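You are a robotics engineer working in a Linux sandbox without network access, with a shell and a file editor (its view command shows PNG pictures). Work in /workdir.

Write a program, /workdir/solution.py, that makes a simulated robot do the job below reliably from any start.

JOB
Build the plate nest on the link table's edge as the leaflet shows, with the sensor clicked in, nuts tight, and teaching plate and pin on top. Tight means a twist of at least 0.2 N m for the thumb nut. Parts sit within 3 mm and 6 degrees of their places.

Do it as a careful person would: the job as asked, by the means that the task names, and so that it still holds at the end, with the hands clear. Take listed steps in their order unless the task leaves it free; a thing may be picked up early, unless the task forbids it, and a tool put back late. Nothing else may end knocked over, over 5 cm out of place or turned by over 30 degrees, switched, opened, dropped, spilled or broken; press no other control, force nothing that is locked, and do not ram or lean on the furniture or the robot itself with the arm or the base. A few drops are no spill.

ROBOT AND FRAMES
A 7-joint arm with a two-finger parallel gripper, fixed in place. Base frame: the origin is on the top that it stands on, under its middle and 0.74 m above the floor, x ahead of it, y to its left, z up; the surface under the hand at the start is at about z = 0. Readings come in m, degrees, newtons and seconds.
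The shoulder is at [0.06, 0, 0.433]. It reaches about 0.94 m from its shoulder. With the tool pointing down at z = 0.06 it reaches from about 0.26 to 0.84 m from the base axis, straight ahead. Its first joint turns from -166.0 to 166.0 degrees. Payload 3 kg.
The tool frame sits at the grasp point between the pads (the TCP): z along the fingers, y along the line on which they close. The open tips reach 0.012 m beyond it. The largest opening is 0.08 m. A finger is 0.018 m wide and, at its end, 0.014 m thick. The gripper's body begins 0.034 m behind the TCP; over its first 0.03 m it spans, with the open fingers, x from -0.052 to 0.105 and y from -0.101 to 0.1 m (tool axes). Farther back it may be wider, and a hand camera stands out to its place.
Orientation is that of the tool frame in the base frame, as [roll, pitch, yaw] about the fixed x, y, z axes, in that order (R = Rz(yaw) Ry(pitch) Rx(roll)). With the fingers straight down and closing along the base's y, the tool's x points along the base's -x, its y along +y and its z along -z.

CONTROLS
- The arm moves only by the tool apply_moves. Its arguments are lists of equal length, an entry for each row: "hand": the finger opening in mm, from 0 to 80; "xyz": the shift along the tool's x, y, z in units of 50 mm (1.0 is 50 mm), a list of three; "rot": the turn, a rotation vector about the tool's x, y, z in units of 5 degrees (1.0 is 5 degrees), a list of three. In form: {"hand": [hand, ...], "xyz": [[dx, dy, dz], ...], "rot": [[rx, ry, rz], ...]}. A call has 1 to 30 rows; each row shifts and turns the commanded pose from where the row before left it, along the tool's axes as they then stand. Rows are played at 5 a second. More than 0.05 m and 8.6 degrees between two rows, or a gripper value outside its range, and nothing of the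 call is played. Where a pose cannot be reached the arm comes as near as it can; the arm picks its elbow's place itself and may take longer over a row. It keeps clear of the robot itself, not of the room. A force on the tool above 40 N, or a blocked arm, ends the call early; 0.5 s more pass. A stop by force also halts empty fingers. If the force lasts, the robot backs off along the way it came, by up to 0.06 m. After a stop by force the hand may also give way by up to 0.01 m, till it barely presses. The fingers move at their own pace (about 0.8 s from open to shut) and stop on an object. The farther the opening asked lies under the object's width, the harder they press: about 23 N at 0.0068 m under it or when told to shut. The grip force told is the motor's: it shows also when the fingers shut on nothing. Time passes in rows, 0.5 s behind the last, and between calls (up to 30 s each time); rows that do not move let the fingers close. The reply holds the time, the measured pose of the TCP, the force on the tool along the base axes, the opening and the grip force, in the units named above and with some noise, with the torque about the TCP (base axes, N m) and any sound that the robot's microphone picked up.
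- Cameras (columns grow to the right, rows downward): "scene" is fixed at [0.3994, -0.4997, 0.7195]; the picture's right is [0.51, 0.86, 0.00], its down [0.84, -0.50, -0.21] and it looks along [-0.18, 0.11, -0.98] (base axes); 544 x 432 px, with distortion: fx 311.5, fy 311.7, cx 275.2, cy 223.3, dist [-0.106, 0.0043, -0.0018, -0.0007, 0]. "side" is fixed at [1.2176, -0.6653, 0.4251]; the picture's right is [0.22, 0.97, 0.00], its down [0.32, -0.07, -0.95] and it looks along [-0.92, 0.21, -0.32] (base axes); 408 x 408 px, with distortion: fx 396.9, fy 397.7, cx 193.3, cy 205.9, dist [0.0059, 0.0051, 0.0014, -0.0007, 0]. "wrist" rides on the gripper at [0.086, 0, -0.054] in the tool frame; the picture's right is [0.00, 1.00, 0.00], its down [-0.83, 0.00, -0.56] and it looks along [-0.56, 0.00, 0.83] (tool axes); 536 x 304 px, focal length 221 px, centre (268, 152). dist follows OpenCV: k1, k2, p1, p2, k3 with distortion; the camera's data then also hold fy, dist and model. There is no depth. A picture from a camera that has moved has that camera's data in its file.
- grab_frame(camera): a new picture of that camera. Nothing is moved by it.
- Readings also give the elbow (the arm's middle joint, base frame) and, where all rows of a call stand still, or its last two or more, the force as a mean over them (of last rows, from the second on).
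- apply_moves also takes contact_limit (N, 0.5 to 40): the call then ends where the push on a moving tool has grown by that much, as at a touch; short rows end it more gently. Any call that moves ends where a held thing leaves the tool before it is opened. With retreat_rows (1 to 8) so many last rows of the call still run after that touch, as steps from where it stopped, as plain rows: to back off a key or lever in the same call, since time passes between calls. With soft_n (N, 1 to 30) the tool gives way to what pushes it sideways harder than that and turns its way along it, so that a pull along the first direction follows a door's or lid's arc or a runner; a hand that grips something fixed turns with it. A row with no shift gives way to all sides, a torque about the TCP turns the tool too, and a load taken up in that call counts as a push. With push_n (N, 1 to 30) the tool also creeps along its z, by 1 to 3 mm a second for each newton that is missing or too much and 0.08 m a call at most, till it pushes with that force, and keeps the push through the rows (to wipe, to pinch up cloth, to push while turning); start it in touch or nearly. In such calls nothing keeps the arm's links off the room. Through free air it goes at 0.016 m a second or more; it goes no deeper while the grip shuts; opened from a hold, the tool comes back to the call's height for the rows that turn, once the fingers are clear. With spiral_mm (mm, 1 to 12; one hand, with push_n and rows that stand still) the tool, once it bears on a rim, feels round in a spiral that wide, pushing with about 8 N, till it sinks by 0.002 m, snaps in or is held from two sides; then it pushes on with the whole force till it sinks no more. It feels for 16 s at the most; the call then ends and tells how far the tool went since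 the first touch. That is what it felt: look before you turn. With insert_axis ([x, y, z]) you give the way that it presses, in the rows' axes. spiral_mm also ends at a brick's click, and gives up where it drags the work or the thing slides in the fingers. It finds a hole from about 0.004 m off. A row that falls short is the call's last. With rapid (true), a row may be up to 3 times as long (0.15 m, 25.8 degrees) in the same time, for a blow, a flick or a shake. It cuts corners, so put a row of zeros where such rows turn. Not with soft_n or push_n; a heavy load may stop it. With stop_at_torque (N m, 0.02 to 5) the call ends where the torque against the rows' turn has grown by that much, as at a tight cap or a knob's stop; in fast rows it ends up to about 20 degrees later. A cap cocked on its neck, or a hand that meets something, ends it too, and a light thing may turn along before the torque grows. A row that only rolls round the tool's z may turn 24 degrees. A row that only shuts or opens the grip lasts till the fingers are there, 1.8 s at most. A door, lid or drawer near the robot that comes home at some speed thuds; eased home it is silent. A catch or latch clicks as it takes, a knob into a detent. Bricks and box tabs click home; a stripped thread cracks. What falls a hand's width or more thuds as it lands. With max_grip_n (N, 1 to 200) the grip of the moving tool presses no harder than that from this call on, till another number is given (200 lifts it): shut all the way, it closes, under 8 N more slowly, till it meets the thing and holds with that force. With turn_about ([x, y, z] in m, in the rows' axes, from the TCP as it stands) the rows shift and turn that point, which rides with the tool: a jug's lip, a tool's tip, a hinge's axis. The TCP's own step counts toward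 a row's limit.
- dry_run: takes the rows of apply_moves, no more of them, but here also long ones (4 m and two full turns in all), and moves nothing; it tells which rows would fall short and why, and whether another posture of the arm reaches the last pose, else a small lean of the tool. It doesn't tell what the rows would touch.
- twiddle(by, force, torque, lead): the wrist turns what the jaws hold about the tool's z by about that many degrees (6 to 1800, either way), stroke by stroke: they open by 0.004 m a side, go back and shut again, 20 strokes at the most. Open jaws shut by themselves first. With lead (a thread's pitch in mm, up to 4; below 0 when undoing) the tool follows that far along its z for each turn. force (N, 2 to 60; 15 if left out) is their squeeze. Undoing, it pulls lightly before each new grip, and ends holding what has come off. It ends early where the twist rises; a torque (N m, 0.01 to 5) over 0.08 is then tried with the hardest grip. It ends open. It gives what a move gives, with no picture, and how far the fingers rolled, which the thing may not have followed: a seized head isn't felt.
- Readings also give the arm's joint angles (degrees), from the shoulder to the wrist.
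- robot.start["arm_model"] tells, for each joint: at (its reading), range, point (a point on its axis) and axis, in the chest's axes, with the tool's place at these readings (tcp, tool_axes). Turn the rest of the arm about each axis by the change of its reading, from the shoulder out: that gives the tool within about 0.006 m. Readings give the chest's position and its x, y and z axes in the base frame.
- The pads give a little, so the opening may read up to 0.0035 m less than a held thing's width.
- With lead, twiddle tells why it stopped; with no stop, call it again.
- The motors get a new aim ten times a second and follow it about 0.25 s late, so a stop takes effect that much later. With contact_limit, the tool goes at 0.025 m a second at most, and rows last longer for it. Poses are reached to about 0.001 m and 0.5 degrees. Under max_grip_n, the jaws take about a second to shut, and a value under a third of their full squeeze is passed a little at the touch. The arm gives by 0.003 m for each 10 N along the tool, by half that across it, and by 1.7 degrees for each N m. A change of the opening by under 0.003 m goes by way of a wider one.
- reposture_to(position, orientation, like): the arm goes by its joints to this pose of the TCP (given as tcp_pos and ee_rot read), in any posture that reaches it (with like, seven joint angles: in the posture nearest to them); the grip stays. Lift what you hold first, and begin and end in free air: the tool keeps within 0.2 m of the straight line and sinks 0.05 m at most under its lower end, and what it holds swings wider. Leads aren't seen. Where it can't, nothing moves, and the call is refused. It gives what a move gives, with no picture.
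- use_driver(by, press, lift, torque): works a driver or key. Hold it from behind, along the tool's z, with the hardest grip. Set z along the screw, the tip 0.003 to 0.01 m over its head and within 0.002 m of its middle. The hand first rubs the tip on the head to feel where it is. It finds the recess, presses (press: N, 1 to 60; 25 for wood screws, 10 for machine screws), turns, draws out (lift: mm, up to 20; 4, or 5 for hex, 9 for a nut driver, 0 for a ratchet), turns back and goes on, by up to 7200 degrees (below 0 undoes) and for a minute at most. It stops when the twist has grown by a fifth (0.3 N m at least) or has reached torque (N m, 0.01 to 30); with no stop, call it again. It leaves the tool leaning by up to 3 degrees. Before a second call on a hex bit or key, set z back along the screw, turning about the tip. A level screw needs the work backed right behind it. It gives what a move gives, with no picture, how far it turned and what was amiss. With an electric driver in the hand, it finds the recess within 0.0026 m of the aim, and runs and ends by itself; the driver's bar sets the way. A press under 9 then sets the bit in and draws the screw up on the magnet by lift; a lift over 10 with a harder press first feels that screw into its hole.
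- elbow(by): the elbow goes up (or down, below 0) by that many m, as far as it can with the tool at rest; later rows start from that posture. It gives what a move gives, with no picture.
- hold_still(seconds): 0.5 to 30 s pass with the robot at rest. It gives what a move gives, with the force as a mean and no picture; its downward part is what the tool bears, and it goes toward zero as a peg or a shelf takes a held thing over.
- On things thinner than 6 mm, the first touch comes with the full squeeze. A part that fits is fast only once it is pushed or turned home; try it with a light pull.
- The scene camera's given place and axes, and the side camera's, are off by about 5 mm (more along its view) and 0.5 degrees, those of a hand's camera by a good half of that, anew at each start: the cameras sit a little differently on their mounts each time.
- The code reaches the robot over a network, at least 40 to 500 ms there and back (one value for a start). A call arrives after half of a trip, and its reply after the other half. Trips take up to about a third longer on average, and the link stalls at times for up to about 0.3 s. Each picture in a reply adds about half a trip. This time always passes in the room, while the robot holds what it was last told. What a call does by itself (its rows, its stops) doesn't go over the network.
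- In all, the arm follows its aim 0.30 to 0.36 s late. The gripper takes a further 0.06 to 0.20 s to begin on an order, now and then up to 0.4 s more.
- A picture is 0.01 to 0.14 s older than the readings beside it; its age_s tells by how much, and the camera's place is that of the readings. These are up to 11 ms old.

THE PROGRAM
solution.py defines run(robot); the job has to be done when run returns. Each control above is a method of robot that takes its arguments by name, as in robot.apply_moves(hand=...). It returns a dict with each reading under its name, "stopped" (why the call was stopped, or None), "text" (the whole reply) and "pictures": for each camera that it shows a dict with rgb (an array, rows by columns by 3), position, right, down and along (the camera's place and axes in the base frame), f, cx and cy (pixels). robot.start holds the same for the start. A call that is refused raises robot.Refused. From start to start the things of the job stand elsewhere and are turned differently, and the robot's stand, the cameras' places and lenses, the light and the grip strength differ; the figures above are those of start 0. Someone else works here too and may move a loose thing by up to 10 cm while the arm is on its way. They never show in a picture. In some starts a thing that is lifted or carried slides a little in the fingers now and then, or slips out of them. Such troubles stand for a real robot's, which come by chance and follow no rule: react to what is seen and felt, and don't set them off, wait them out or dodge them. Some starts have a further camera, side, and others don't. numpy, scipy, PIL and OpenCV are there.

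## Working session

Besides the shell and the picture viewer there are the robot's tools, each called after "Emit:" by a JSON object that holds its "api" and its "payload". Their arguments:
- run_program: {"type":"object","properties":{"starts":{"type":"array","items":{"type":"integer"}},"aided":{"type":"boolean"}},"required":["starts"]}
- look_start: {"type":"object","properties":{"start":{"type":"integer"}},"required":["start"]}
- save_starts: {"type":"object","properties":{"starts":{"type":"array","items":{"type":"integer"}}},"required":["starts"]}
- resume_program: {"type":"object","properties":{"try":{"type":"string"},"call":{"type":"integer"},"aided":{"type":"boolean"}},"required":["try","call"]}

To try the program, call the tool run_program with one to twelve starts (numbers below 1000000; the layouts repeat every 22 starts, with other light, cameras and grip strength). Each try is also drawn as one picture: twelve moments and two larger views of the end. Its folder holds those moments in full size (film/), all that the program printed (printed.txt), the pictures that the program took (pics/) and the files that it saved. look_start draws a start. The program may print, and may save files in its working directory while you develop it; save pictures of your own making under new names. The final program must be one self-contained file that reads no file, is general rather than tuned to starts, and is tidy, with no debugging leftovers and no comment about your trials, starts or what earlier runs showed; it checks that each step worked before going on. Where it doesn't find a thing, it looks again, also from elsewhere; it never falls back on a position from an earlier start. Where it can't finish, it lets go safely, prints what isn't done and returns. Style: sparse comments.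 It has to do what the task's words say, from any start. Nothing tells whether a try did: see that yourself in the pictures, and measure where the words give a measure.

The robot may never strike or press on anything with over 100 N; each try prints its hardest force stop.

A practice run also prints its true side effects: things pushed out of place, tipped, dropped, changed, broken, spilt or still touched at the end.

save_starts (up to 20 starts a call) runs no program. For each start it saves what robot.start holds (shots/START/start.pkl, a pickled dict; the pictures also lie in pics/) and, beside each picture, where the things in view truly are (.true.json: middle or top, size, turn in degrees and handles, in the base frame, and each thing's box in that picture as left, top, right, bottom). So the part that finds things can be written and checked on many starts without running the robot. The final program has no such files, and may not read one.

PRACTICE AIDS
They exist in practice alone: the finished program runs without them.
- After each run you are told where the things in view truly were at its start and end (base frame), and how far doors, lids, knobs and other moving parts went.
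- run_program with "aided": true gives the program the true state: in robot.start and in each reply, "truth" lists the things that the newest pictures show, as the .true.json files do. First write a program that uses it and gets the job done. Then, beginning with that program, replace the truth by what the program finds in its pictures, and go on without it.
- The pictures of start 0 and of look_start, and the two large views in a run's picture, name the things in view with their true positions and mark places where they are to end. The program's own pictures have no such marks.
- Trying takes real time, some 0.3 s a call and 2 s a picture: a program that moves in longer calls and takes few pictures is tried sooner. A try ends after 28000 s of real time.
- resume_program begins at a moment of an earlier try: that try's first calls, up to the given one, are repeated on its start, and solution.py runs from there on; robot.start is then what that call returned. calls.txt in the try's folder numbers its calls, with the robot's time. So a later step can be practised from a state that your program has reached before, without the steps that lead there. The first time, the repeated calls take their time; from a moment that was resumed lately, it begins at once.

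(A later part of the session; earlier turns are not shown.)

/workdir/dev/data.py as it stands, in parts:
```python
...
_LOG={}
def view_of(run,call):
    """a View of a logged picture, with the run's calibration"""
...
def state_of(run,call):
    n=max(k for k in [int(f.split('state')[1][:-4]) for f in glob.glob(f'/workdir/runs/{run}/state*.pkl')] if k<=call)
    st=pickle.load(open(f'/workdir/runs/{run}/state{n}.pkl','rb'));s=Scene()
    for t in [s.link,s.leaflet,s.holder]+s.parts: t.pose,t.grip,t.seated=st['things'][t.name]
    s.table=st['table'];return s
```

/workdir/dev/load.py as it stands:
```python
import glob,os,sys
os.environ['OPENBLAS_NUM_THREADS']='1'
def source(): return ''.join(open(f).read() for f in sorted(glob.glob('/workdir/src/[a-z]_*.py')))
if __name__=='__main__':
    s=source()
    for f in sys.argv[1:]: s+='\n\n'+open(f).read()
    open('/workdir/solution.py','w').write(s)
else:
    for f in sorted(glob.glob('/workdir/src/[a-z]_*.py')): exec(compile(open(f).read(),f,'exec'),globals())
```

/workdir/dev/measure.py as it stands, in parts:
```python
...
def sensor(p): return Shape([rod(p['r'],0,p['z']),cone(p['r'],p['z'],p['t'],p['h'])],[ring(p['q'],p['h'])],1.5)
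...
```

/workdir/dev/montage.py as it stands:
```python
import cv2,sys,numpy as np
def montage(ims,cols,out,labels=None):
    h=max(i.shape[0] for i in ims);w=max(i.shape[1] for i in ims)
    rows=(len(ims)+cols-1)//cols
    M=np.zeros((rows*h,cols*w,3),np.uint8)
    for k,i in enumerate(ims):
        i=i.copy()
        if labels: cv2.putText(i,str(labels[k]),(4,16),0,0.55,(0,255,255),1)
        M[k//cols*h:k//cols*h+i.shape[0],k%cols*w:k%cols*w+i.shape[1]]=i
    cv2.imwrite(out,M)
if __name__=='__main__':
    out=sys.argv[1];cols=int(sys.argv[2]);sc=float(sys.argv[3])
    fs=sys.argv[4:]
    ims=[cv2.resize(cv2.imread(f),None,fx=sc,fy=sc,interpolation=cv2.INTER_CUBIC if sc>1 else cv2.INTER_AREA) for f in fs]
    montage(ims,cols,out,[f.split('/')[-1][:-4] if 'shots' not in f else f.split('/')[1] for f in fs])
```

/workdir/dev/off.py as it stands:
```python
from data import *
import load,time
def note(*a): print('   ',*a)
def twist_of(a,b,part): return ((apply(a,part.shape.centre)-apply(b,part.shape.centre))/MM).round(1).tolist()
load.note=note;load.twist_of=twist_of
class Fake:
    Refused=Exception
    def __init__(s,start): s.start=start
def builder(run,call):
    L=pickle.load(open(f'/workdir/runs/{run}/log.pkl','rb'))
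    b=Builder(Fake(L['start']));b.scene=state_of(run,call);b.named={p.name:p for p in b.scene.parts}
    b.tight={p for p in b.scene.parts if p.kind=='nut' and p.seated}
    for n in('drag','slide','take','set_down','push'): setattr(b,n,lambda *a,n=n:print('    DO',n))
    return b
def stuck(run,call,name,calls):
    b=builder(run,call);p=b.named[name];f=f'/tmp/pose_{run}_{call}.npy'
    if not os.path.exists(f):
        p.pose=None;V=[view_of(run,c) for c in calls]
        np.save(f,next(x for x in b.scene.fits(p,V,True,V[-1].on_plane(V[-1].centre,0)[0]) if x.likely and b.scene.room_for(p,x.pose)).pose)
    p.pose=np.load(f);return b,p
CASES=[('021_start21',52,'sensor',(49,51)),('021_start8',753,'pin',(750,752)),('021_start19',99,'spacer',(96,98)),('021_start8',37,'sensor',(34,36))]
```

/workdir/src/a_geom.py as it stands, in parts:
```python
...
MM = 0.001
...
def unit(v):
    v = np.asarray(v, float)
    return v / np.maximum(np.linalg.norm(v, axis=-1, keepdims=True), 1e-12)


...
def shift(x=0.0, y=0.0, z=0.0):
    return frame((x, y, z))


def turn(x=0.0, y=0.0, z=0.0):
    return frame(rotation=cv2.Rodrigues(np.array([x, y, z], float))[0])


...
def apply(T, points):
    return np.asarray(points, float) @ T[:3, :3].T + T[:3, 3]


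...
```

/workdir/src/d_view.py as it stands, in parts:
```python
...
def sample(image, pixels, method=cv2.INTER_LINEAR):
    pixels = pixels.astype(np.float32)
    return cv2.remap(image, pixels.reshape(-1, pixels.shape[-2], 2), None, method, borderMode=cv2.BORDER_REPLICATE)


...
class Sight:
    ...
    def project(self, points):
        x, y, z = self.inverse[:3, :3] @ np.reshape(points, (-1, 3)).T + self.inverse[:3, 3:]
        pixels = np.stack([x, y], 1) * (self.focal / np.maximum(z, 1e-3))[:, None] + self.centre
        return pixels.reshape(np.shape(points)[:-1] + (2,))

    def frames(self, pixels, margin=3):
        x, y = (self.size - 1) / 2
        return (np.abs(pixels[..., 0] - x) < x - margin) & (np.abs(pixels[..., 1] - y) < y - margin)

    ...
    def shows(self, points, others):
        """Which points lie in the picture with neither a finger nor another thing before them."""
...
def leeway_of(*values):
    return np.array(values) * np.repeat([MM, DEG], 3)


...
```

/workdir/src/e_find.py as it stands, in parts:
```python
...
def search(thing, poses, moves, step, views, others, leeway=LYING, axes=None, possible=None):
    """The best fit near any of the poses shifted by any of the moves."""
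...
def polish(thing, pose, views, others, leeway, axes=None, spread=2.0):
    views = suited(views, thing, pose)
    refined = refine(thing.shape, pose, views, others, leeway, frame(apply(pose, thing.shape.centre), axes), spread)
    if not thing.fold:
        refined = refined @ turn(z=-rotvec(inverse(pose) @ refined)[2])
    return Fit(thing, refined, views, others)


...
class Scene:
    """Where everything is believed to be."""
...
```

View /workdir/runs/022_start21/film.png

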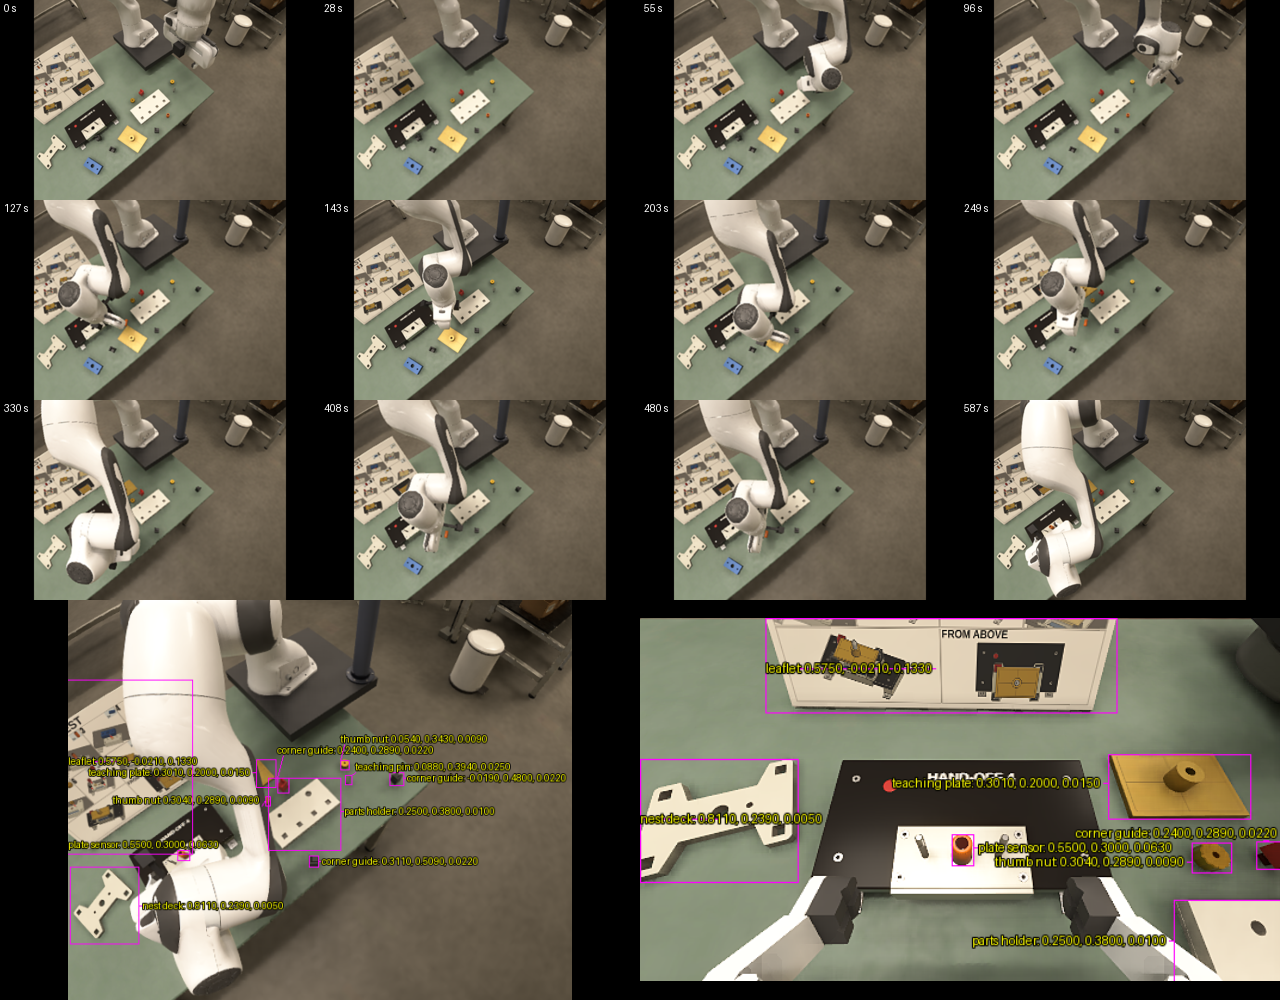

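```bash
cd /workdir; cat dev/crop.py; cat dev/data.py; sed -n 1,145p src/b_parts.py
```

```text
from data import *
from montage import montage
import sys
# run:call:x,y,z(mm)[:half]
ims=[];lab=[];C={}
for a in sys.argv[2:]:
    f=a.split(':');run=f[0]
    if run not in C: C[run]=logged(run)[1]
    i,p,t,g=[x for x in C[run] if x[0]==int(f[1])][0]
    S=Sight(p,Lens().camera(t),t,g);h=int(f[3]) if len(f)>3 else 50
    c=S.project(np.array([[float(v) for v in f[2].split(',')]])*MM)[0]
    lo=np.clip((c-h).astype(int),0,S.size-2*h);im=p['rgb'][lo[1]:lo[1]+2*h,lo[0]:lo[0]+2*h,::-1]
    ims.append(cv2.resize(im,(320,320),interpolation=cv2.INTER_CUBIC));lab.append(run.split('_')[1]+':'+f[1])
montage(ims,int(sys.argv[1]),'view/m.png',lab)
import pickle,glob,numpy as np
from truth import layout
from load import *
KIND={'corner guide':'guide','height spacer':'spacer','nest deck':'deck','plate sensor':'sensor','teaching pin':'pin','teaching plate':'plate','thumb nut':'nut','parts holder':'holder','leaflet':'leaflet'}
def true_poses(s):
    out=[]
    for t in layout(s):
        if t['name'] not in KIND: print(t);continue
        out.append((KIND[t['name']],shift(t['centre'][0],t['centre'][1],0)@turn(z=t['yaw']*DEG),t))
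    return out
def surveys():
    return {int(f.split('start')[1].split('/')[0]):pickle.load(open(f,'rb')) for f in sorted(glob.glob('/workdir/runs/008_start*/log.pkl'))}
def logged(run):
    """[(index, picture, pose, gap)] of a try"""
    L=pickle.load(open(f'/workdir/runs/{run}/log.pkl','rb'));last=L['start'];out=[]
    for i,(n,kw,r,t) in enumerate(L['log']):
        if isinstance(r,str): continue
        if n=='grab_frame': out.append((i+1,r['pictures'][kw['camera']],reading_pose(last),last['finger_gap']/MM))
        elif 'tcp_pos' in r: last=r
    return L,out
def mount_of(run):
    import re
    m=re.search(r'mount \[(.*?)\] \[(.*?)\]',''.join(open(f).read() for f in glob.glob(f'/workdir/runs/{run}/*.txt')))
    return np.r_[np.array(m[1].split(),float)*MM,np.array(m[2].split(),float)*DEG]
import re
np.set_printoptions(suppress=True,linewidth=200)
_LOG={}
def view_of(run,call):
    """a View of a logged picture, with the run's calibration"""
    if run not in _LOG:
        L,P=logged(run);lens=Lens()
        m=re.search(r'mount \[(.*?)\] \[(.*?)\]',open(f'/workdir/runs/{run}/notes.txt').read())
        if m: lens.mount=np.r_[np.array(m[1].split(),float)*MM,np.array(m[2].split(),float)*DEG]
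        for i,p,t,g in P[:6]: View(p,lens,t,g)
        _LOG[run]=({i:(p,t,g) for i,p,t,g in P},lens)
    P,lens=_LOG[run];p,t,g=P[call]
    return View(p,lens,t,g)
def state_of(run,call):
    n=max(k for k in [int(f.split('state')[1][:-4]) for f in glob.glob(f'/workdir/runs/{run}/state*.pkl')] if k<=call)
    st=pickle.load(open(f'/workdir/runs/{run}/state{n}.pkl','rb'));s=Scene()
    for t in [s.link,s.leaflet,s.holder]+s.parts: t.pose,t.grip,t.seated=st['things'][t.name]
    s.table=st['table'];return s


# ---------------------------------------------------------------- the kit and its surroundings

SIDES = (-1, 1)
CORNERS = ((-1, 1), (1, 1), (1, -1), (-1, -1))
STUD_X, GUIDE_X, GUIDE_Y = 30.0, 61.4, 40.25
LINK_Z, BRACKET_Z, DECK_Z, THREAD_Z, STUD_Z = 44.9, 51.8, 79.8, 85.9, 92.0


def stud_holes(z):
    return [ring(8.6, z)] + [ring(3.45, z, i * STUD_X, 0, 16) for i in SIDES]


def link_shape():
    solids = [box(-123, 123, -26, 103.6, 32.5, LINK_Z), box(-56, 56, -30.6, 26, LINK_Z, BRACKET_Z),
              box(-56, 56, -30.6, -26, 24.4, LINK_Z)]
    for i in SIDES:
        solids += [rod(2.9, BRACKET_Z, STUD_Z, i * STUD_X, 0, 16), box(i * 93.5, i * 116.5, -40, -16, 0, 3),
                   box(i * 93.5, i * 116.5, -16, 94, 0, 32.5)]
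    marks = [ring(8.4, BRACKET_Z), ring(7, LINK_Z, -70, 72.1)]
    marks += [ring(4.15, LINK_Z, i * 105.2, y, 12) for i in SIDES for y in (0.1, 80.5)]
    return Shape(solids, marks, 3.0)


def deck_shape():
    wing = [(35.9, -24.9), (48, -53.4), (71, -53.4), (75, -49.4), (75, 49.4), (71, 53.4), (48, 53.4), (35.9, 24.9)]
    solids = [box(-35.9, 35.9, -24.9, 24.9, 0, 10)] + [prism([(i * x, y) for x, y in wing], 0, 10) for i in SIDES]
    return Shape(solids, stud_holes(10) + [square(6.3, 10, i * GUIDE_X, j * GUIDE_Y) for i, j in CORNERS], 3.0)


def guide_shape():
    wall = [(10.9, 32.4), (10.9, 42.6), (6.8, 42.6), (3.1, 38.1), (3.1, 32.4)]
    mitre = [(u, u, z) for u, z in wall]
    return Shape([box(-5.9, 5.9, -5.9, 5.9, 0, 12), box(-10.9, 10.9, -10.9, 10.9, 12, 32.4),
                  loft([(u, -10.9, z) for u, z in wall], mitre), loft([(-10.9, u, z) for u, z in wall], mitre)],
                 spacing=2.0)


def wedge(half, side):
    return loft(*[[(x, y, z) for y, z in side] for x in (-half, half)])


LINK = link_shape()
LEAFLET = Shape([wedge(210, [(-96, 0), (57, 265), (60, 263), (-92, 0)])], spacing=12.0)
HOLDER = Shape([box(-100, 100, -50, 50, 0, 18.6)], [square(6.6, 18.6, x, -27.5) for x in (-75, -25, 25, 75)], 4.0)
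LEAFLET_BULK = Shape([wedge(211, [(-98, 0), (56, 267), (62, 264), (-90, 0)]), box(-211, 211, -96, 99, 0, 4),
                      wedge(130, [(-94, 0), (52, 255), (58, 255), (98, 0)])])
STAND = Shape([box(-202, 152, -128, 218, 72, 101), rod(110, 0, 72), rod(40, 101, 900, -150, 170, 12),
               box(-95, 132, -95, 95, 101, 118), box(-90, 60, -68, 68, 118, 200), rod(70, 118, 330, 60, 0, 12)])
SHAPES = {
    'sensor': Shape([rod(7.8, 0, 34.7)], [ring(4.8, 35.3)], 2.0),
    'spacer': Shape([box(-43, 43, -21.8, 21.8, 0, 18)], stud_holes(18), 2.5),
    'deck': deck_shape(),
    'nut': Shape([rod(12.4, 3.5, 16.7), rod(8, 0, 3.5)], [ring(3.1, z, sides=16) for z in (0, 16.7)], 2.0),
    'guide': guide_shape(),
    'plate': Shape([box(-63.9, 63.9, -42.6, 42.6, 0, 7.2), rod(14, 7.2, 29.7)], [ring(5.1, 29.7)], 3.0),
    'pin': Shape([rod(4.85, 0, 18.8), rod(7.9, 18.8, 37.5), cone(7.9, 37.5, 0.8, 49.4)], spacing=2.0),
}


def finger_solids(side, gap):
    def section(y0, y1, x, z):
        return [(-x, side * (gap / 2 + y0), z), (x, side * (gap / 2 + y0), z),
                (x, side * (gap / 2 + y1), z), (-x, side * (gap / 2 + y1), z)]
    return [loft(section(0, 14, 9, 11.7), section(0, 14, 9, -6)),
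            loft(section(7, 14.5, 9, -6), section(15, 26, 10.5, -23)),
            loft(section(9, 26, 10.5, -23), section(9, 26, 10.5, -36))]


@functools.cache
def finger_shape(gap):
    return Shape(finger_solids(-1, gap) + finger_solids(1, gap))


def hand_shape():
    def section(x, y, z):
        return [(-x, -y, z), (x, -y, z), (x, y, z), (-x, y, z)]
    camera = [(71, -66), (95, -50), (110, -71), (86, -87)]
    return Shape([loft(section(18, 98, -34), section(23, 103, -46)), loft(section(23, 103, -46), section(32, 104, -120)),
                  box(-53, -20, -18, 18, -80, -43), loft(*[[(x, y, z) for x, z in camera] for y in (-14, 14)]),
                  box(28, 80, -6, 6, -100, -70), box(-45, 45, -94, 94, -152, -112), rod(48, -300, -112, sides=12)])


HAND = hand_shape()


def grounded(shape, pose):
    """The pose shifted so that the shape touches z = 0 with its middle over the origin."""
    return shift(*-apply(pose, shape.centre)[:2], -apply(pose, shape.corners)[:, 2].min()) @ pose


class Thing:
    """Something in the scene. Its fold is the number of alike turns about its z; 0 if it is round."""

    def __init__(self, name, shape, colour, fold=1, tumbles=(), bulk=None):
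        self.name, self.shape, self.colour, self.fold = name, shape, colour, fold
        self.kind = name.split()[-1]
        self.rests = [np.eye(4)] + [grounded(shape, turn(*np.radians(t))) for t in tumbles]
        self.bulk, self.berth = bulk or shape, 0.0
        self.skin = self.bulk.skin(np.clip(shape.radius / 22, 4 * MM, 15 * MM))
        self.spots = thinned(shape.centre + 0.9 * (shape.skin(shape.radius / 6)[len(shape.corners):] - shape.centre), 60)
        self.pose = self.grip = self.width = None
        self.seated = False

    def __repr__(self):
        return self.name

    @property
    def centre(self):
        return apply(self.pose, self.shape.centre)

    def at(self, pose):
        twin = copy.copy(self)
        twin.pose = pose
        return twin

    def levelled(self, pose):
        """The nearest pose in which it could rest on a flat top."""
        ups = [rest[2, :3] for rest in self.rests] + [unit(pose[2, :3] * (1, 1, 0))] * (not self.fold)
        up = pose[:3, :3] @ max(ups, key=pose[2, :3].dot)
        return about(apply(pose, self.shape.centre), turn(*unit(np.cross(up, UP)) * np.arccos(np.clip(up[2], -1, 1)))) @ pose

    def slant(self, pose):
        return angle_between(pose, self.levelled(pose))

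    def standing(self, pose):
        return upright(pose) and self.slant(pose) < 0.5 * DEG

    def lookalikes(self, pose):
        """Other ways round in which it would fill much the same space."""
        turns = [turn(x=i * np.pi) @ turn(z=j * np.pi / 2) for i in range(2) for j in range(4 if self.fold else 1)]
        poses = [pose @ about(self.shape.centre, motion) for motion in turns[1:] if self.fold < 2]
        return [pose for pose in poses if self.slant(pose) < 56 * DEG]


def kit():
    side, over = (0, 90, 0), (180, 0, 0)
    sides = (side, (0, -90, 0), (90, 0, 0), (-90, 0, 0), over)
    table = [('sensor', 'orange', 0, (side, over)), ('spacer', 'blue', 2, (side, (90, 0, 0))), ('deck', 'white', 2, ()),
             ('first nut', 'yellow', 0, (side, over)), ('second nut', 'yellow', 0, (side, over)),
             ('red guide', 'red', 1, sides), ('first black guide', 'black', 1, sides),
             ('second black guide', 'black', 1, sides), ('third black guide', 'black', 1, sides),
             ('plate', 'yellow', 2, ()), ('pin', 'steel', 0, (side,))]
    return [Thing(name, SHAPES[name.split()[-1]], *rest) for name, *rest in table]
```

```bash
cd /workdir; cat src/d_view.py
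```

```text
# ---------------------------------------------------------------- pictures

def greenish(logs):
    green = logs[..., 1] - (logs[..., 0] + logs[..., 2]) / 2
    return (green > 0.08) & (green < 0.33) & (np.abs(logs[..., 0] - logs[..., 2]) < 0.6) & (logs[..., 1] > 4.1)


def sample(image, pixels, method=cv2.INTER_LINEAR):
    pixels = pixels.astype(np.float32)
    return cv2.remap(image, pixels.reshape(-1, pixels.shape[-2], 2), None, method, borderMode=cv2.BORDER_REPLICATE)


class Lens:
    """What the wrist pictures share: how the camera truly sits, and the colour of the table in them."""

    def __init__(self):
        self.mount = np.zeros(6)
        self.table, self.share = np.log([120.0, 132.0, 114.0]), 0.02

    def camera(self, tool):
        return tool @ CAMERA @ twist(self.mount)

    def balanced(self, logs):
        table = greenish(logs)
        if table.mean() > self.share:
            self.table, self.share = np.median(logs[table], 0), table.mean()
        logs = logs - self.table.astype(np.float32)
        table &= np.ptp(logs, axis=2) < 0.05
        return logs - (np.float32(np.median(logs[table])) if table.mean() > 0.03 else 0)


class Sight:
    """What a camera sees from one place, with the fingers in the way."""

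    def __init__(self, picture, pose, tool, gap):
        self.focal, self.centre = picture['f'], np.array([picture['cx'], picture['cy']]) - 0.5
        self.matrix = np.array([[self.focal, 0, self.centre[0]], [0, self.focal, self.centre[1]], [0, 0, 1]])
        self.size = np.array(picture['rgb'].shape[1::-1])
        self.tool, self.fingers = tool, finger_shape(round(gap))
        self.place(pose)

    def place(self, pose):
        self.pose, self.eye, self.inverse = pose, pose[:3, 3], inverse(pose)
        self.finger_row = self.project(apply(self.tool, self.fingers.corners))[:, 1].min() - 4

    def project(self, points):
        x, y, z = self.inverse[:3, :3] @ np.reshape(points, (-1, 3)).T + self.inverse[:3, 3:]
        pixels = np.stack([x, y], 1) * (self.focal / np.maximum(z, 1e-3))[:, None] + self.centre
        return pixels.reshape(np.shape(points)[:-1] + (2,))

    def frames(self, pixels, margin=3):
        x, y = (self.size - 1) / 2
        return (np.abs(pixels[..., 0] - x) < x - margin) & (np.abs(pixels[..., 1] - y) < y - margin)

    def covers(self, centre, radius):
        local, slope = apply(self.inverse, centre), self.size / 2 / self.focal
        return np.all((np.abs(local[:2]) - slope * local[2]) / np.hypot(1, slope) < radius)

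    def on_plane(self, pixels, height):
        rays = (np.reshape(pixels, (-1, 2)) - self.centre) / self.focal @ self.pose[:3, :2].T + self.pose[:3, 2]
        return self.eye + rays * (height - self.eye[2]) / np.minimum(rays[:, 2:], -1e-3)

    def shows(self, points, others):
        """Which points lie in the picture with neither a finger nor another thing before them."""
        pixels = self.project(points)
        shown = self.frames(pixels)
        blockers = [(t.bulk, t.pose, 0.3 * MM) for t in others]
        if (pixels[shown, 1] > self.finger_row).any():
            blockers.append((self.fingers, self.tool, -0.7 * MM))
        for shape, pose, slack in blockers:
            if shown.any():
                to_local = inverse(pose)
                shown[shown] = ~shape.hides(apply(to_local, self.eye), apply(to_local, points[shown]), slack)
        return shown

    def blockers(self, centre, radius, things):
        """The things that come near the line of sight to a ball."""
        ray = centre - self.eye
        centres = np.reshape([t.centre for t in things], (-1, 3)) - self.eye
        gaps = np.linalg.norm(np.clip(centres @ ray / (ray @ ray), 0, 1)[:, None] * ray - centres, axis=1)
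        line = self.eye + np.linspace(0, 1, 30)[:, None] * ray
        return [t for t, gap in zip(things, gaps) if gap < radius + t.shape.radius
                and t.bulk.depth(apply(inverse(t.pose), line)).min() < radius + 8 * MM]

    def outline(self, shape, pose, others, most=600):
        """The shape's edge samples that show: points, their normals in the picture and their lengths in pixels."""
        index, stride = shape.seen_edges(apply(inverse(pose), self.eye), most)
        index = index[self.shows(apply(pose, shape.point[index]), others)]
        points = apply(pose, shape.point[index])
        step = 1e4 * (self.project(points + 1e-4 * shape.tangent[index] @ pose[:3, :3].T) - self.project(points))
        return points, unit(step)[:, ::-1] * (1, -1), np.linalg.norm(step, axis=1) * shape.length[index] * stride

    def mask(self, things, grow=2):
        """The pixels that the fingers and these things cover."""
        mask = np.zeros(self.size[::-1], np.uint8)
        t = np.linspace(0, 1, 9)[:, None, None, None]
        for shape, pose in [(self.fingers, self.tool)] + [(thing.bulk, thing.pose) for thing in things]:
            for solid in shape.solids:
                corners = apply(pose, solid.reshape(-1, 3))
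                if len(corners) <= 8:
                    corners = (t * corners[:, None] + (1 - t) * corners).reshape(-1, 3)
                corners = corners[apply(self.inverse, corners)[:, 2] > 0.02]
                if len(corners) > 2:
                    cv2.fillConvexPoly(mask, cv2.convexHull(np.round(self.project(corners)).astype(np.int32)), 1)
        return cv2.dilate(mask, cv2.getStructuringElement(cv2.MORPH_ELLIPSE, (2 * grow + 1,) * 2)) > 0


class View(Sight):
    """A picture with its colours sorted and its edges marked."""

    def __init__(self, picture, lens, tool, gap, fixed=False):
        super().__init__(picture, lens.camera(tool), tool, gap)
        rgb = picture['rgb'].astype(np.float32)
        if fixed:
            self.place(frame(picture['position'], np.c_[picture['right'], picture['down'], picture['along']]))
        if 'dist' in picture:
            rgb = cv2.undistort(rgb, self.matrix, np.array(picture['dist']))
        self.image = cv2.GaussianBlur(rgb, (0, 0), 0.6)
        self.colours = self._classify(lens.balanced(np.log(self.image + 6)))
        self.edges = {0: self._thin_edges()}

    def tints(self):
        """The same view with only its tints, in which shiny steel has a plain outline on the green table."""
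        twin, logs = copy.copy(self), np.log(self.image + 6)
        twin.image = np.dstack([np.clip(150 + 400 * (logs @ np.float32([0.5, -1, 0.5])), 0, 255)] * 3)
        twin.edges = {0: 1.35 * twin._thin_edges()}
        return twin

    @staticmethod
    def _classify(logs):
        red, blue, bright = logs[..., 0] - logs[..., 1], logs[..., 2] - logs[..., 1], logs.max(2)
        strength, hue = np.hypot(red - 0.13, blue - 0.1), np.degrees(np.arctan2(blue - 0.1, red - 0.13))
        table = ramp(np.hypot(red, blue), 0.11, 0.06)
        grey = ramp(strength, 0.22, 0.14) * (1 - table)
        colours = {name: ramp(strength, 0.2, 0.3) * ramp(np.abs(hue - middle), width + 3, width - 3)
                   for name, middle, width in (('red', 0, 17), ('orange', -41, 23), ('yellow', -84, 20), ('blue', 125, 35))}
        dull = ramp(strength, 0.3, 0.22)
        colours.update(table=table, white=grey * ramp(bright, 0.0, 0.2),
                       black=np.maximum(grey * ramp(bright, 0.1, -0.15), dull * ramp(bright, -0.55, -0.85)))
        ground = cv2.medianBlur(np.clip(128 + 60 * logs, 0, 255).astype(np.uint8), 31)
        odd = np.abs(logs - (ground - np.float32(128)) / 60).max(2)
        colours['steel'] = ramp(odd, 0.06, 0.16) * dull
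        glint = cv2.morphologyEx(logs.mean(2), cv2.MORPH_TOPHAT, np.ones((5, 5), np.uint8))
        colours['glint'] = cv2.dilate(ramp(glint, 0.06, 0.2) * dull, np.ones((5, 5), np.uint8))
        return colours

    def _thin_edges(self):
        gx, gy = (cv2.Sobel(self.image, cv2.CV_32F, *order, scale=0.125) for order in ((1, 0), (0, 1)))
        xx, yy, xy = (gx * gx).sum(2), (gy * gy).sum(2), (gx * gy).sum(2)
        power = xx + yy + 1e-3
        self.faint = 2 * np.sqrt(np.percentile(power, 30)) + 0.012 * (self.image.mean(2) + 30)
        across = np.arctan2(2 * xy, xx - yy) / 2
        step = 1.6 * np.dstack([np.cos(across), np.sin(across)])
        pixels = np.dstack(np.meshgrid(*map(np.arange, self.size)))
        beside = np.maximum(sample(power, pixels + step), sample(power, pixels - step))
        weight = ramp(power / beside, 0.7, 1.3) / (power + 2 * self.faint ** 2)
        return np.dstack([(xx - yy) * weight, 2 * xy * weight]).astype(np.float32)

    def edge_map(self, blur):
        """Strength and doubled angle of the picture's edges."""
        if blur not in self.edges:
            self.edges[blur] = cv2.GaussianBlur(self.edges[0], (0, 0), blur) * np.float32(np.hypot(1, blur))
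        return self.edges[blur]

    def offsets(self, pixels, normals, spread):
        """How far along each normal the likeliest edge lies, and how much it counts."""
        steps = np.arange(-int(10 * spread) - 4, int(10 * spread) + 5) * 0.25
        line = pixels[:, None] + steps[:, None] * normals[:, None]
        sideways = normals[:, None, ::-1] * (1, -1)
        profile = sum(sample(self.image, line + k * sideways, cv2.INTER_CUBIC) for k in (-1, 0, 1)) / 3
        slope = np.linalg.norm(profile[:, 4:] - profile[:, :-4], axis=2)
        before, slope, after, steps = slope[:, :-2], slope[:, 1:-1], slope[:, 2:], steps[3:-3]
        faint = sample(self.faint, pixels[None])[0][:, None]
        worth = (slope >= before) * (slope > after) * (slope > faint) * slope / (slope + 3 * faint)
        best = np.arange(len(pixels)), np.argmax(worth * np.exp(-0.5 * (steps / (1.5 * spread)) ** 2), axis=1)
        bend = np.minimum(before[best] - 2 * slope[best] + after[best], -1e-6)
        offsets = steps[best[1]] + 0.25 * np.clip(0.5 * (before[best] - after[best]) / bend, -1, 1)
        return offsets, worth[best] / (1 + (offsets / (0.8 * spread)) ** 2) ** 2


# ---------------------------------------------------------------- fitting shapes to pictures

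def leeway_of(*values):
    return np.array(values) * np.repeat([MM, DEG], 3)


LYING = leeway_of(20, 20, 0.01, 0.01, 0.01, 30)
LEANING = leeway_of(20, 20, 20, 30, 30, 30)
MOUNT = leeway_of(3, 3, 3, 0.3, 0.3, 0.3)


def sweep(thing, poses, moves, views, others, blur=0, most=90):
    """Edge and colour agreement, and the pixels of edge behind it, for each pose shifted by each move."""
    edge, length, colour, area = np.zeros((4, len(poses), len(moves)))
    centres = np.array([apply(pose, thing.shape.centre) for pose in poses])
    radius = thing.shape.radius + np.linalg.norm(centres - centres.mean(0), axis=1).max()
    for view in views:
        if not view.covers(centres.mean(0), radius):
            continue
        depth = max(apply(view.inverse, centres.mean(0))[2], 0.05)
        near = view.blockers(centres.mean(0), radius, others)
        edges = view.edge_map(round(2 * blur * view.focal / depth) / 2)
        for i, pose in enumerate(poses):
            points, normals, lengths = view.outline(thing.shape, pose, near, most)
            if len(points):
                pixels = view.project(points + moves[:, None])
                doubled = np.c_[normals[:, 0] ** 2 - normals[:, 1] ** 2, 2 * normals[:, 0] * normals[:, 1]]
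                weights = view.frames(pixels) * lengths
                edge[i] += np.sum(np.sum(sample(edges, pixels) * doubled, 2) * weights, 1)
                length[i] += weights.sum(1)
                spots = apply(pose, thing.spots)
                spots = spots[view.shows(spots, near)]
                if len(spots):
                    pixels = view.project(spots + moves[:, None])
                    weights = view.frames(pixels) / depth
                    colour[i] += np.sum(sample(view.colours[thing.colour], pixels) * weights, 1)
                    area[i] += weights.sum(1)
    return edge / (length + 25), colour / (area + 10), length


def judge(thing, pose, views, others):
    return [float(x[0, 0]) for x in sweep(thing, [pose], np.zeros((1, 3)), views, others, most=600)]


def equations(view, shape, pose, pivot, others, spread):
    """Normal equations for a twist of the shape in the pivot's frame, followed by a twist of the camera."""
    points, normals, lengths = view.outline(shape, pose, others)
    if len(points) < 4:
        return np.zeros((12, 12)), np.zeros(12)
    offsets, weights = view.offsets(view.project(points), normals, spread)
    local = apply(view.inverse, points)
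    slope = np.c_[normals, -np.sum(normals * local[:, :2], 1) / local[:, 2]] * view.focal / local[:, 2:]
    turned = slope @ (inverse(pivot) @ view.pose)[:3, :3].T
    J = np.c_[turned, np.cross(apply(inverse(pivot), points), turned), -slope, -np.cross(local, slope)]
    weights = weights * np.minimum(lengths, 5) / 3
    return J.T @ (J * weights[:, None]), J.T @ (weights * offsets)


def refine(shape, pose, views, others, leeway, pivot, spread):
    """Pulls a pose onto the edges in the pictures; leeway is how far it may shift and turn in the pivot's frame."""
    change, start, centre = np.zeros(6), inverse(pivot) @ pose, apply(pose, shape.centre)
    views = [(view, view.blockers(centre, shape.radius, others)) for view in views if view.covers(centre, shape.radius)]
    for spread in np.geomspace(spread, 0.7, 5).tolist() + [0.7]:
        H, g = np.diag(leeway ** -2.0), -change / leeway ** 2
        for view, near in views:
            matrix, vector = equations(view, shape, pose, pivot @ shift(*change[:3]), near, spread)
            H, g = H + matrix[:6, :6], g + vector[:6]
        change = change + np.linalg.solve(H, g)
        pose = pivot @ twist(change) @ start
    return pose


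def calibrate(lens, thing, views, others, spread):
    """Fits the camera's seat together with the place of a thing that was seen from several sides."""
    weights = np.r_[LYING, MOUNT] ** -2.0
    for spread in np.geomspace(spread, 0.7, 24):
        H, g, pivot = np.diag(weights), -weights * np.r_[np.zeros(6), lens.mount], shift(*thing.centre)
        for view in views:
            matrix, vector = equations(view, thing.shape, thing.pose, pivot, others, spread)
            H, g = H + matrix, g + vector
        change = np.linalg.solve(H, g)
        thing.pose = pivot @ twist(change[:6]) @ inverse(pivot) @ thing.pose
        lens.mount = lens.mount + change[6:]
        for view in views:
            view.place(lens.camera(view.tool))
```

```bash
cd /workdir; cp runs/021_start21/notes.txt /tmp/n21.txt; grep mount /tmp/n21.txt >> runs/022_start21/notes.txt; r=022_start21; python3 dev/crop.py 5 $r:4:405,368,8:40 $r:6:405,368,8:40 $r:9:405,368,8:40 $r:36:405,368,8:40 $r:38:405,368,8:40 $r:41:405,368,8:40 $r:43:405,368,8:40 $r:56:440,420,8:40 $r:59:440,420,8:40 $r:61:440,420,8:40 $r:67:440,420,8:40 $r:82:440,420,8:40 $r:85:440,420,8:40 $r:87:440,420,8:40 $r:139:440,420,8:40
```

```text
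(no output)
```

View /workdir/view/m.png

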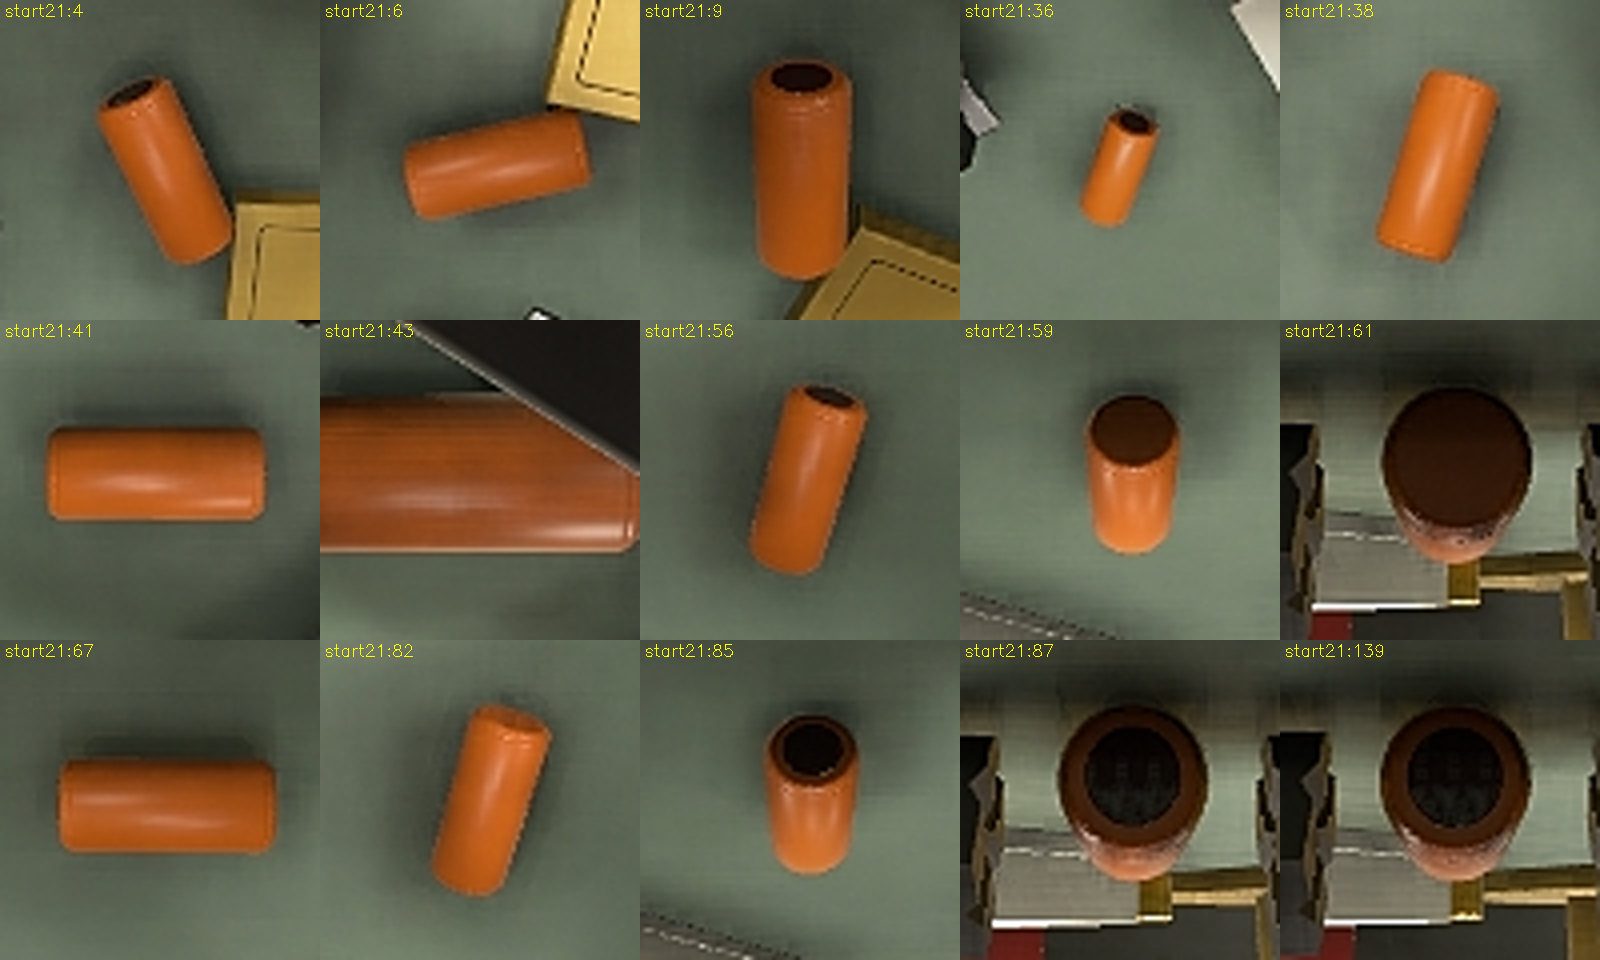

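```bash
cd /workdir; cat > dev/t25.py <<'E'
from off import *
import sys
S=Scene();sensor=S.parts[0]
def contrast(view,pose,h):
    a=np.arange(8)*np.pi/4
    pts=np.vstack([np.c_[r*np.cos(a),r*np.sin(a),np.full(8,h)] for r in (1.2*MM,6.3*MM)])
    P=apply(pose,pts);red=sample(view.image[...,0],view.project(P))[0]
    return np.log((np.median(red[8:])+6)/(np.median(red[:8])+6))
rows=[]
def add(run,call,pose,fit=True):
    v=view_of(run,call)
    if not v.frames(v.project(apply(pose,[sensor.shape.centre])),20)[0] or not v.shows(apply(pose,[sensor.shape.centre]),[])[0]: return
    f=polish(sensor,pose,[v],[],leeway_of(1.5,1.5,.01,.01,.01,3))
    if f.edge<0.25 or f.colour<0.6: return
    pose=f.pose
    for h,side in((0,-1),(34.7*MM,1)):
        p=apply(pose,[(0,0,h)]);face=side*unit(v.eye-p[0])@pose[:3,2]
        if face>0.15 and v.shows(p,[])[0]:
            rows.append((side,face,np.linalg.norm(v.eye-p[0]),contrast(v,pose,h),sample(v.colours['orange'],v.project(p))[0,0],run,call))
def lying(b,t): 
    b,t=np.array(b)*MM,np.array(t)*MM;d=unit(t-b);return shift(*b)@turn(z=np.arctan2(d[1],d[0]))@turn(y=np.pi/2)
r='022_start21'
for c in (2,4,6,9,36,38,41,43): add(r,c,lying((419.5,381,7.8),(395,356.4,7.8)))
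for c in (56,59,61,67,69,108,111,113): add(r,c,lying((452.7,431.8,7.8),(428.1,407.1,7.8)))
for c in (82,85,87,93,134,137,139): add(r,c,lying((428.1,407.1,7.8),(452.7,431.8,7.8)))
for c in (77,80,85,87): add('021_start3',c,shift(.4255,.5165,.0347)@turn(x=np.pi))
for c in (130,132): add('021_start3',c,shift(.439,.4804,.0347)@turn(x=np.pi))
for run in sorted(glob.glob('runs/01[89]_start*')):
    run=run[5:]
    if not glob.glob(f'runs/{run}/state*.pkl'): continue
    m=re.search(r'\[(\d+)\] at sensor',open(f'runs/{run}/notes.txt').read())
    if not m: continue
    n=int(m[1]);pose=state_of(run,n).parts[0].pose;view_of(run,n)
    for c in data._LOG[run][0] if 0 else [k for k in __import__('data')._LOG[run][0] if k<=n and (k<19 or k>n-4)]: add(run,c,pose)
    __import__('data')._LOG.pop(run)
pickle.dump(rows,open('/tmp/lens.pkl','wb'))
for x in sorted(rows,key=lambda x:(x[0],x[3])): 
    if x[0]<0 or x[3]<0.6: print(x[0],*[round(float(v),2) for v in x[1:5]],*x[5:])
print(len(rows))
E
time python3 dev/t25.py
```

```text
-1 0.73 0.26 -0.13 1.0 021_start3 77
-1 0.28 0.17 -0.09 1.0 022_start21 134
-1 0.8 0.14 -0.07 1.0 021_start3 130
-1 0.28 0.17 -0.07 1.0 022_start21 82
-1 0.8 0.14 -0.06 1.0 021_start3 85
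-1 0.99 0.1 -0.05 1.0 022_start21 113
-1 0.99 0.1 -0.02 1.0 022_start21 61
-1 0.49 0.09 0.03 1.0 021_start3 132
-1 0.5 0.09 0.05 1.0 021_start3 87
-1 0.87 0.15 0.08 1.0 022_start21 111
-1 0.87 0.15 0.1 1.0 022_start21 59
1 0.65 0.58 -0.28 0.0 018_start23 3
1 0.63 0.62 -0.06 1.0 019_start35 4
1 0.31 0.57 -0.0 1.0 019_start35 11
1 0.64 0.93 0.06 1.0 018_start23 7
1 0.69 0.54 0.07 1.0 018_start26 9
1 0.97 0.4 0.09 0.0 018_start27 3
1 0.68 0.87 0.12 1.0 019_start39 10
1 0.63 0.57 0.12 1.0 019_start39 6
1 0.34 0.52 0.12 1.0 018_start22 14
1 0.71 0.9 0.14 1.0 019_start37 5
1 0.68 0.57 0.23 1.0 019_start44 2
1 0.32 0.53 0.25 1.0 018_start23 16
1 0.82 0.73 0.29 1.0 018_start42 5
1 0.41 0.43 0.4 1.0 019_start32 13
1 0.74 0.52 0.41 1.0 018_start24 5
1 0.89 0.4 0.43 0.91 019_start64 7
1 0.5 0.1 0.45 0.0 019_start44 48
1 0.45 0.38 0.46 1.0 019_start39 15
1 0.83 0.72 0.46 1.0 019_start64 9
1 0.47 0.1 0.46 0.0 018_start22 51
1 0.54 0.33 0.48 1.0 018_start28 10
1 0.34 0.52 0.53 1.0 019_start44 13
1 0.45 0.1 0.54 0.0 018_start24 30
1 0.97 0.39 0.56 0.61 019_start38 10
1 0.7 0.5 0.57 1.0 019_start39 4
1 0.51 0.1 0.57 0.0 019_start30 25
1 0.49 0.1 0.59 0.0 019_start38 38
119
real	1m31.921s
user	1m35.885s
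sys	0m2.596s
```

```bash
cd /workdir; python3 -c "
import pickle
for x in sorted(pickle.load(open('/tmp/lens.pkl','rb')),key=lambda x:x[3]):
    if x[5].startswith('022') and x[0]>0 or (x[0]>0 and 0.6<=x[3]<0.8): print(x[0],*[round(float(v),2) for v in x[1:5]],*x[5:])
"
```

```text
1 0.71 0.25 0.61 0.0 018_start42 14
1 0.48 0.1 0.66 0.0 019_start32 39
1 0.45 0.1 0.68 0.28 019_start37 38
1 0.4 0.44 0.73 1.0 018_start33 12
1 0.53 0.1 0.73 0.0 018_start28 25
1 0.57 0.31 0.73 1.0 018_start27 11
1 0.26 0.17 0.74 1.0 022_start21 4
1 0.28 0.17 0.74 1.0 022_start21 108
1 0.8 0.74 0.75 0.62 018_start40 5
1 0.48 0.1 0.76 0.0 019_start35 26
1 0.49 0.1 0.76 0.0 018_start42 41
1 0.41 0.42 0.77 1.0 018_start31 13
1 0.77 0.46 0.78 1.0 019_start38 15
1 0.28 0.17 0.78 1.0 022_start21 56
1 0.76 0.51 0.8 1.0 018_start33 3
1 0.55 0.27 0.92 1.0 022_start21 36
1 0.99 0.1 1.03 0.85 022_start21 87
1 0.99 0.1 1.13 0.58 022_start21 139
1 0.46 0.14 1.18 0.69 022_start21 9
1 0.86 0.15 1.25 0.73 022_start21 137
1 0.87 0.15 1.3 0.74 022_start21 85
```

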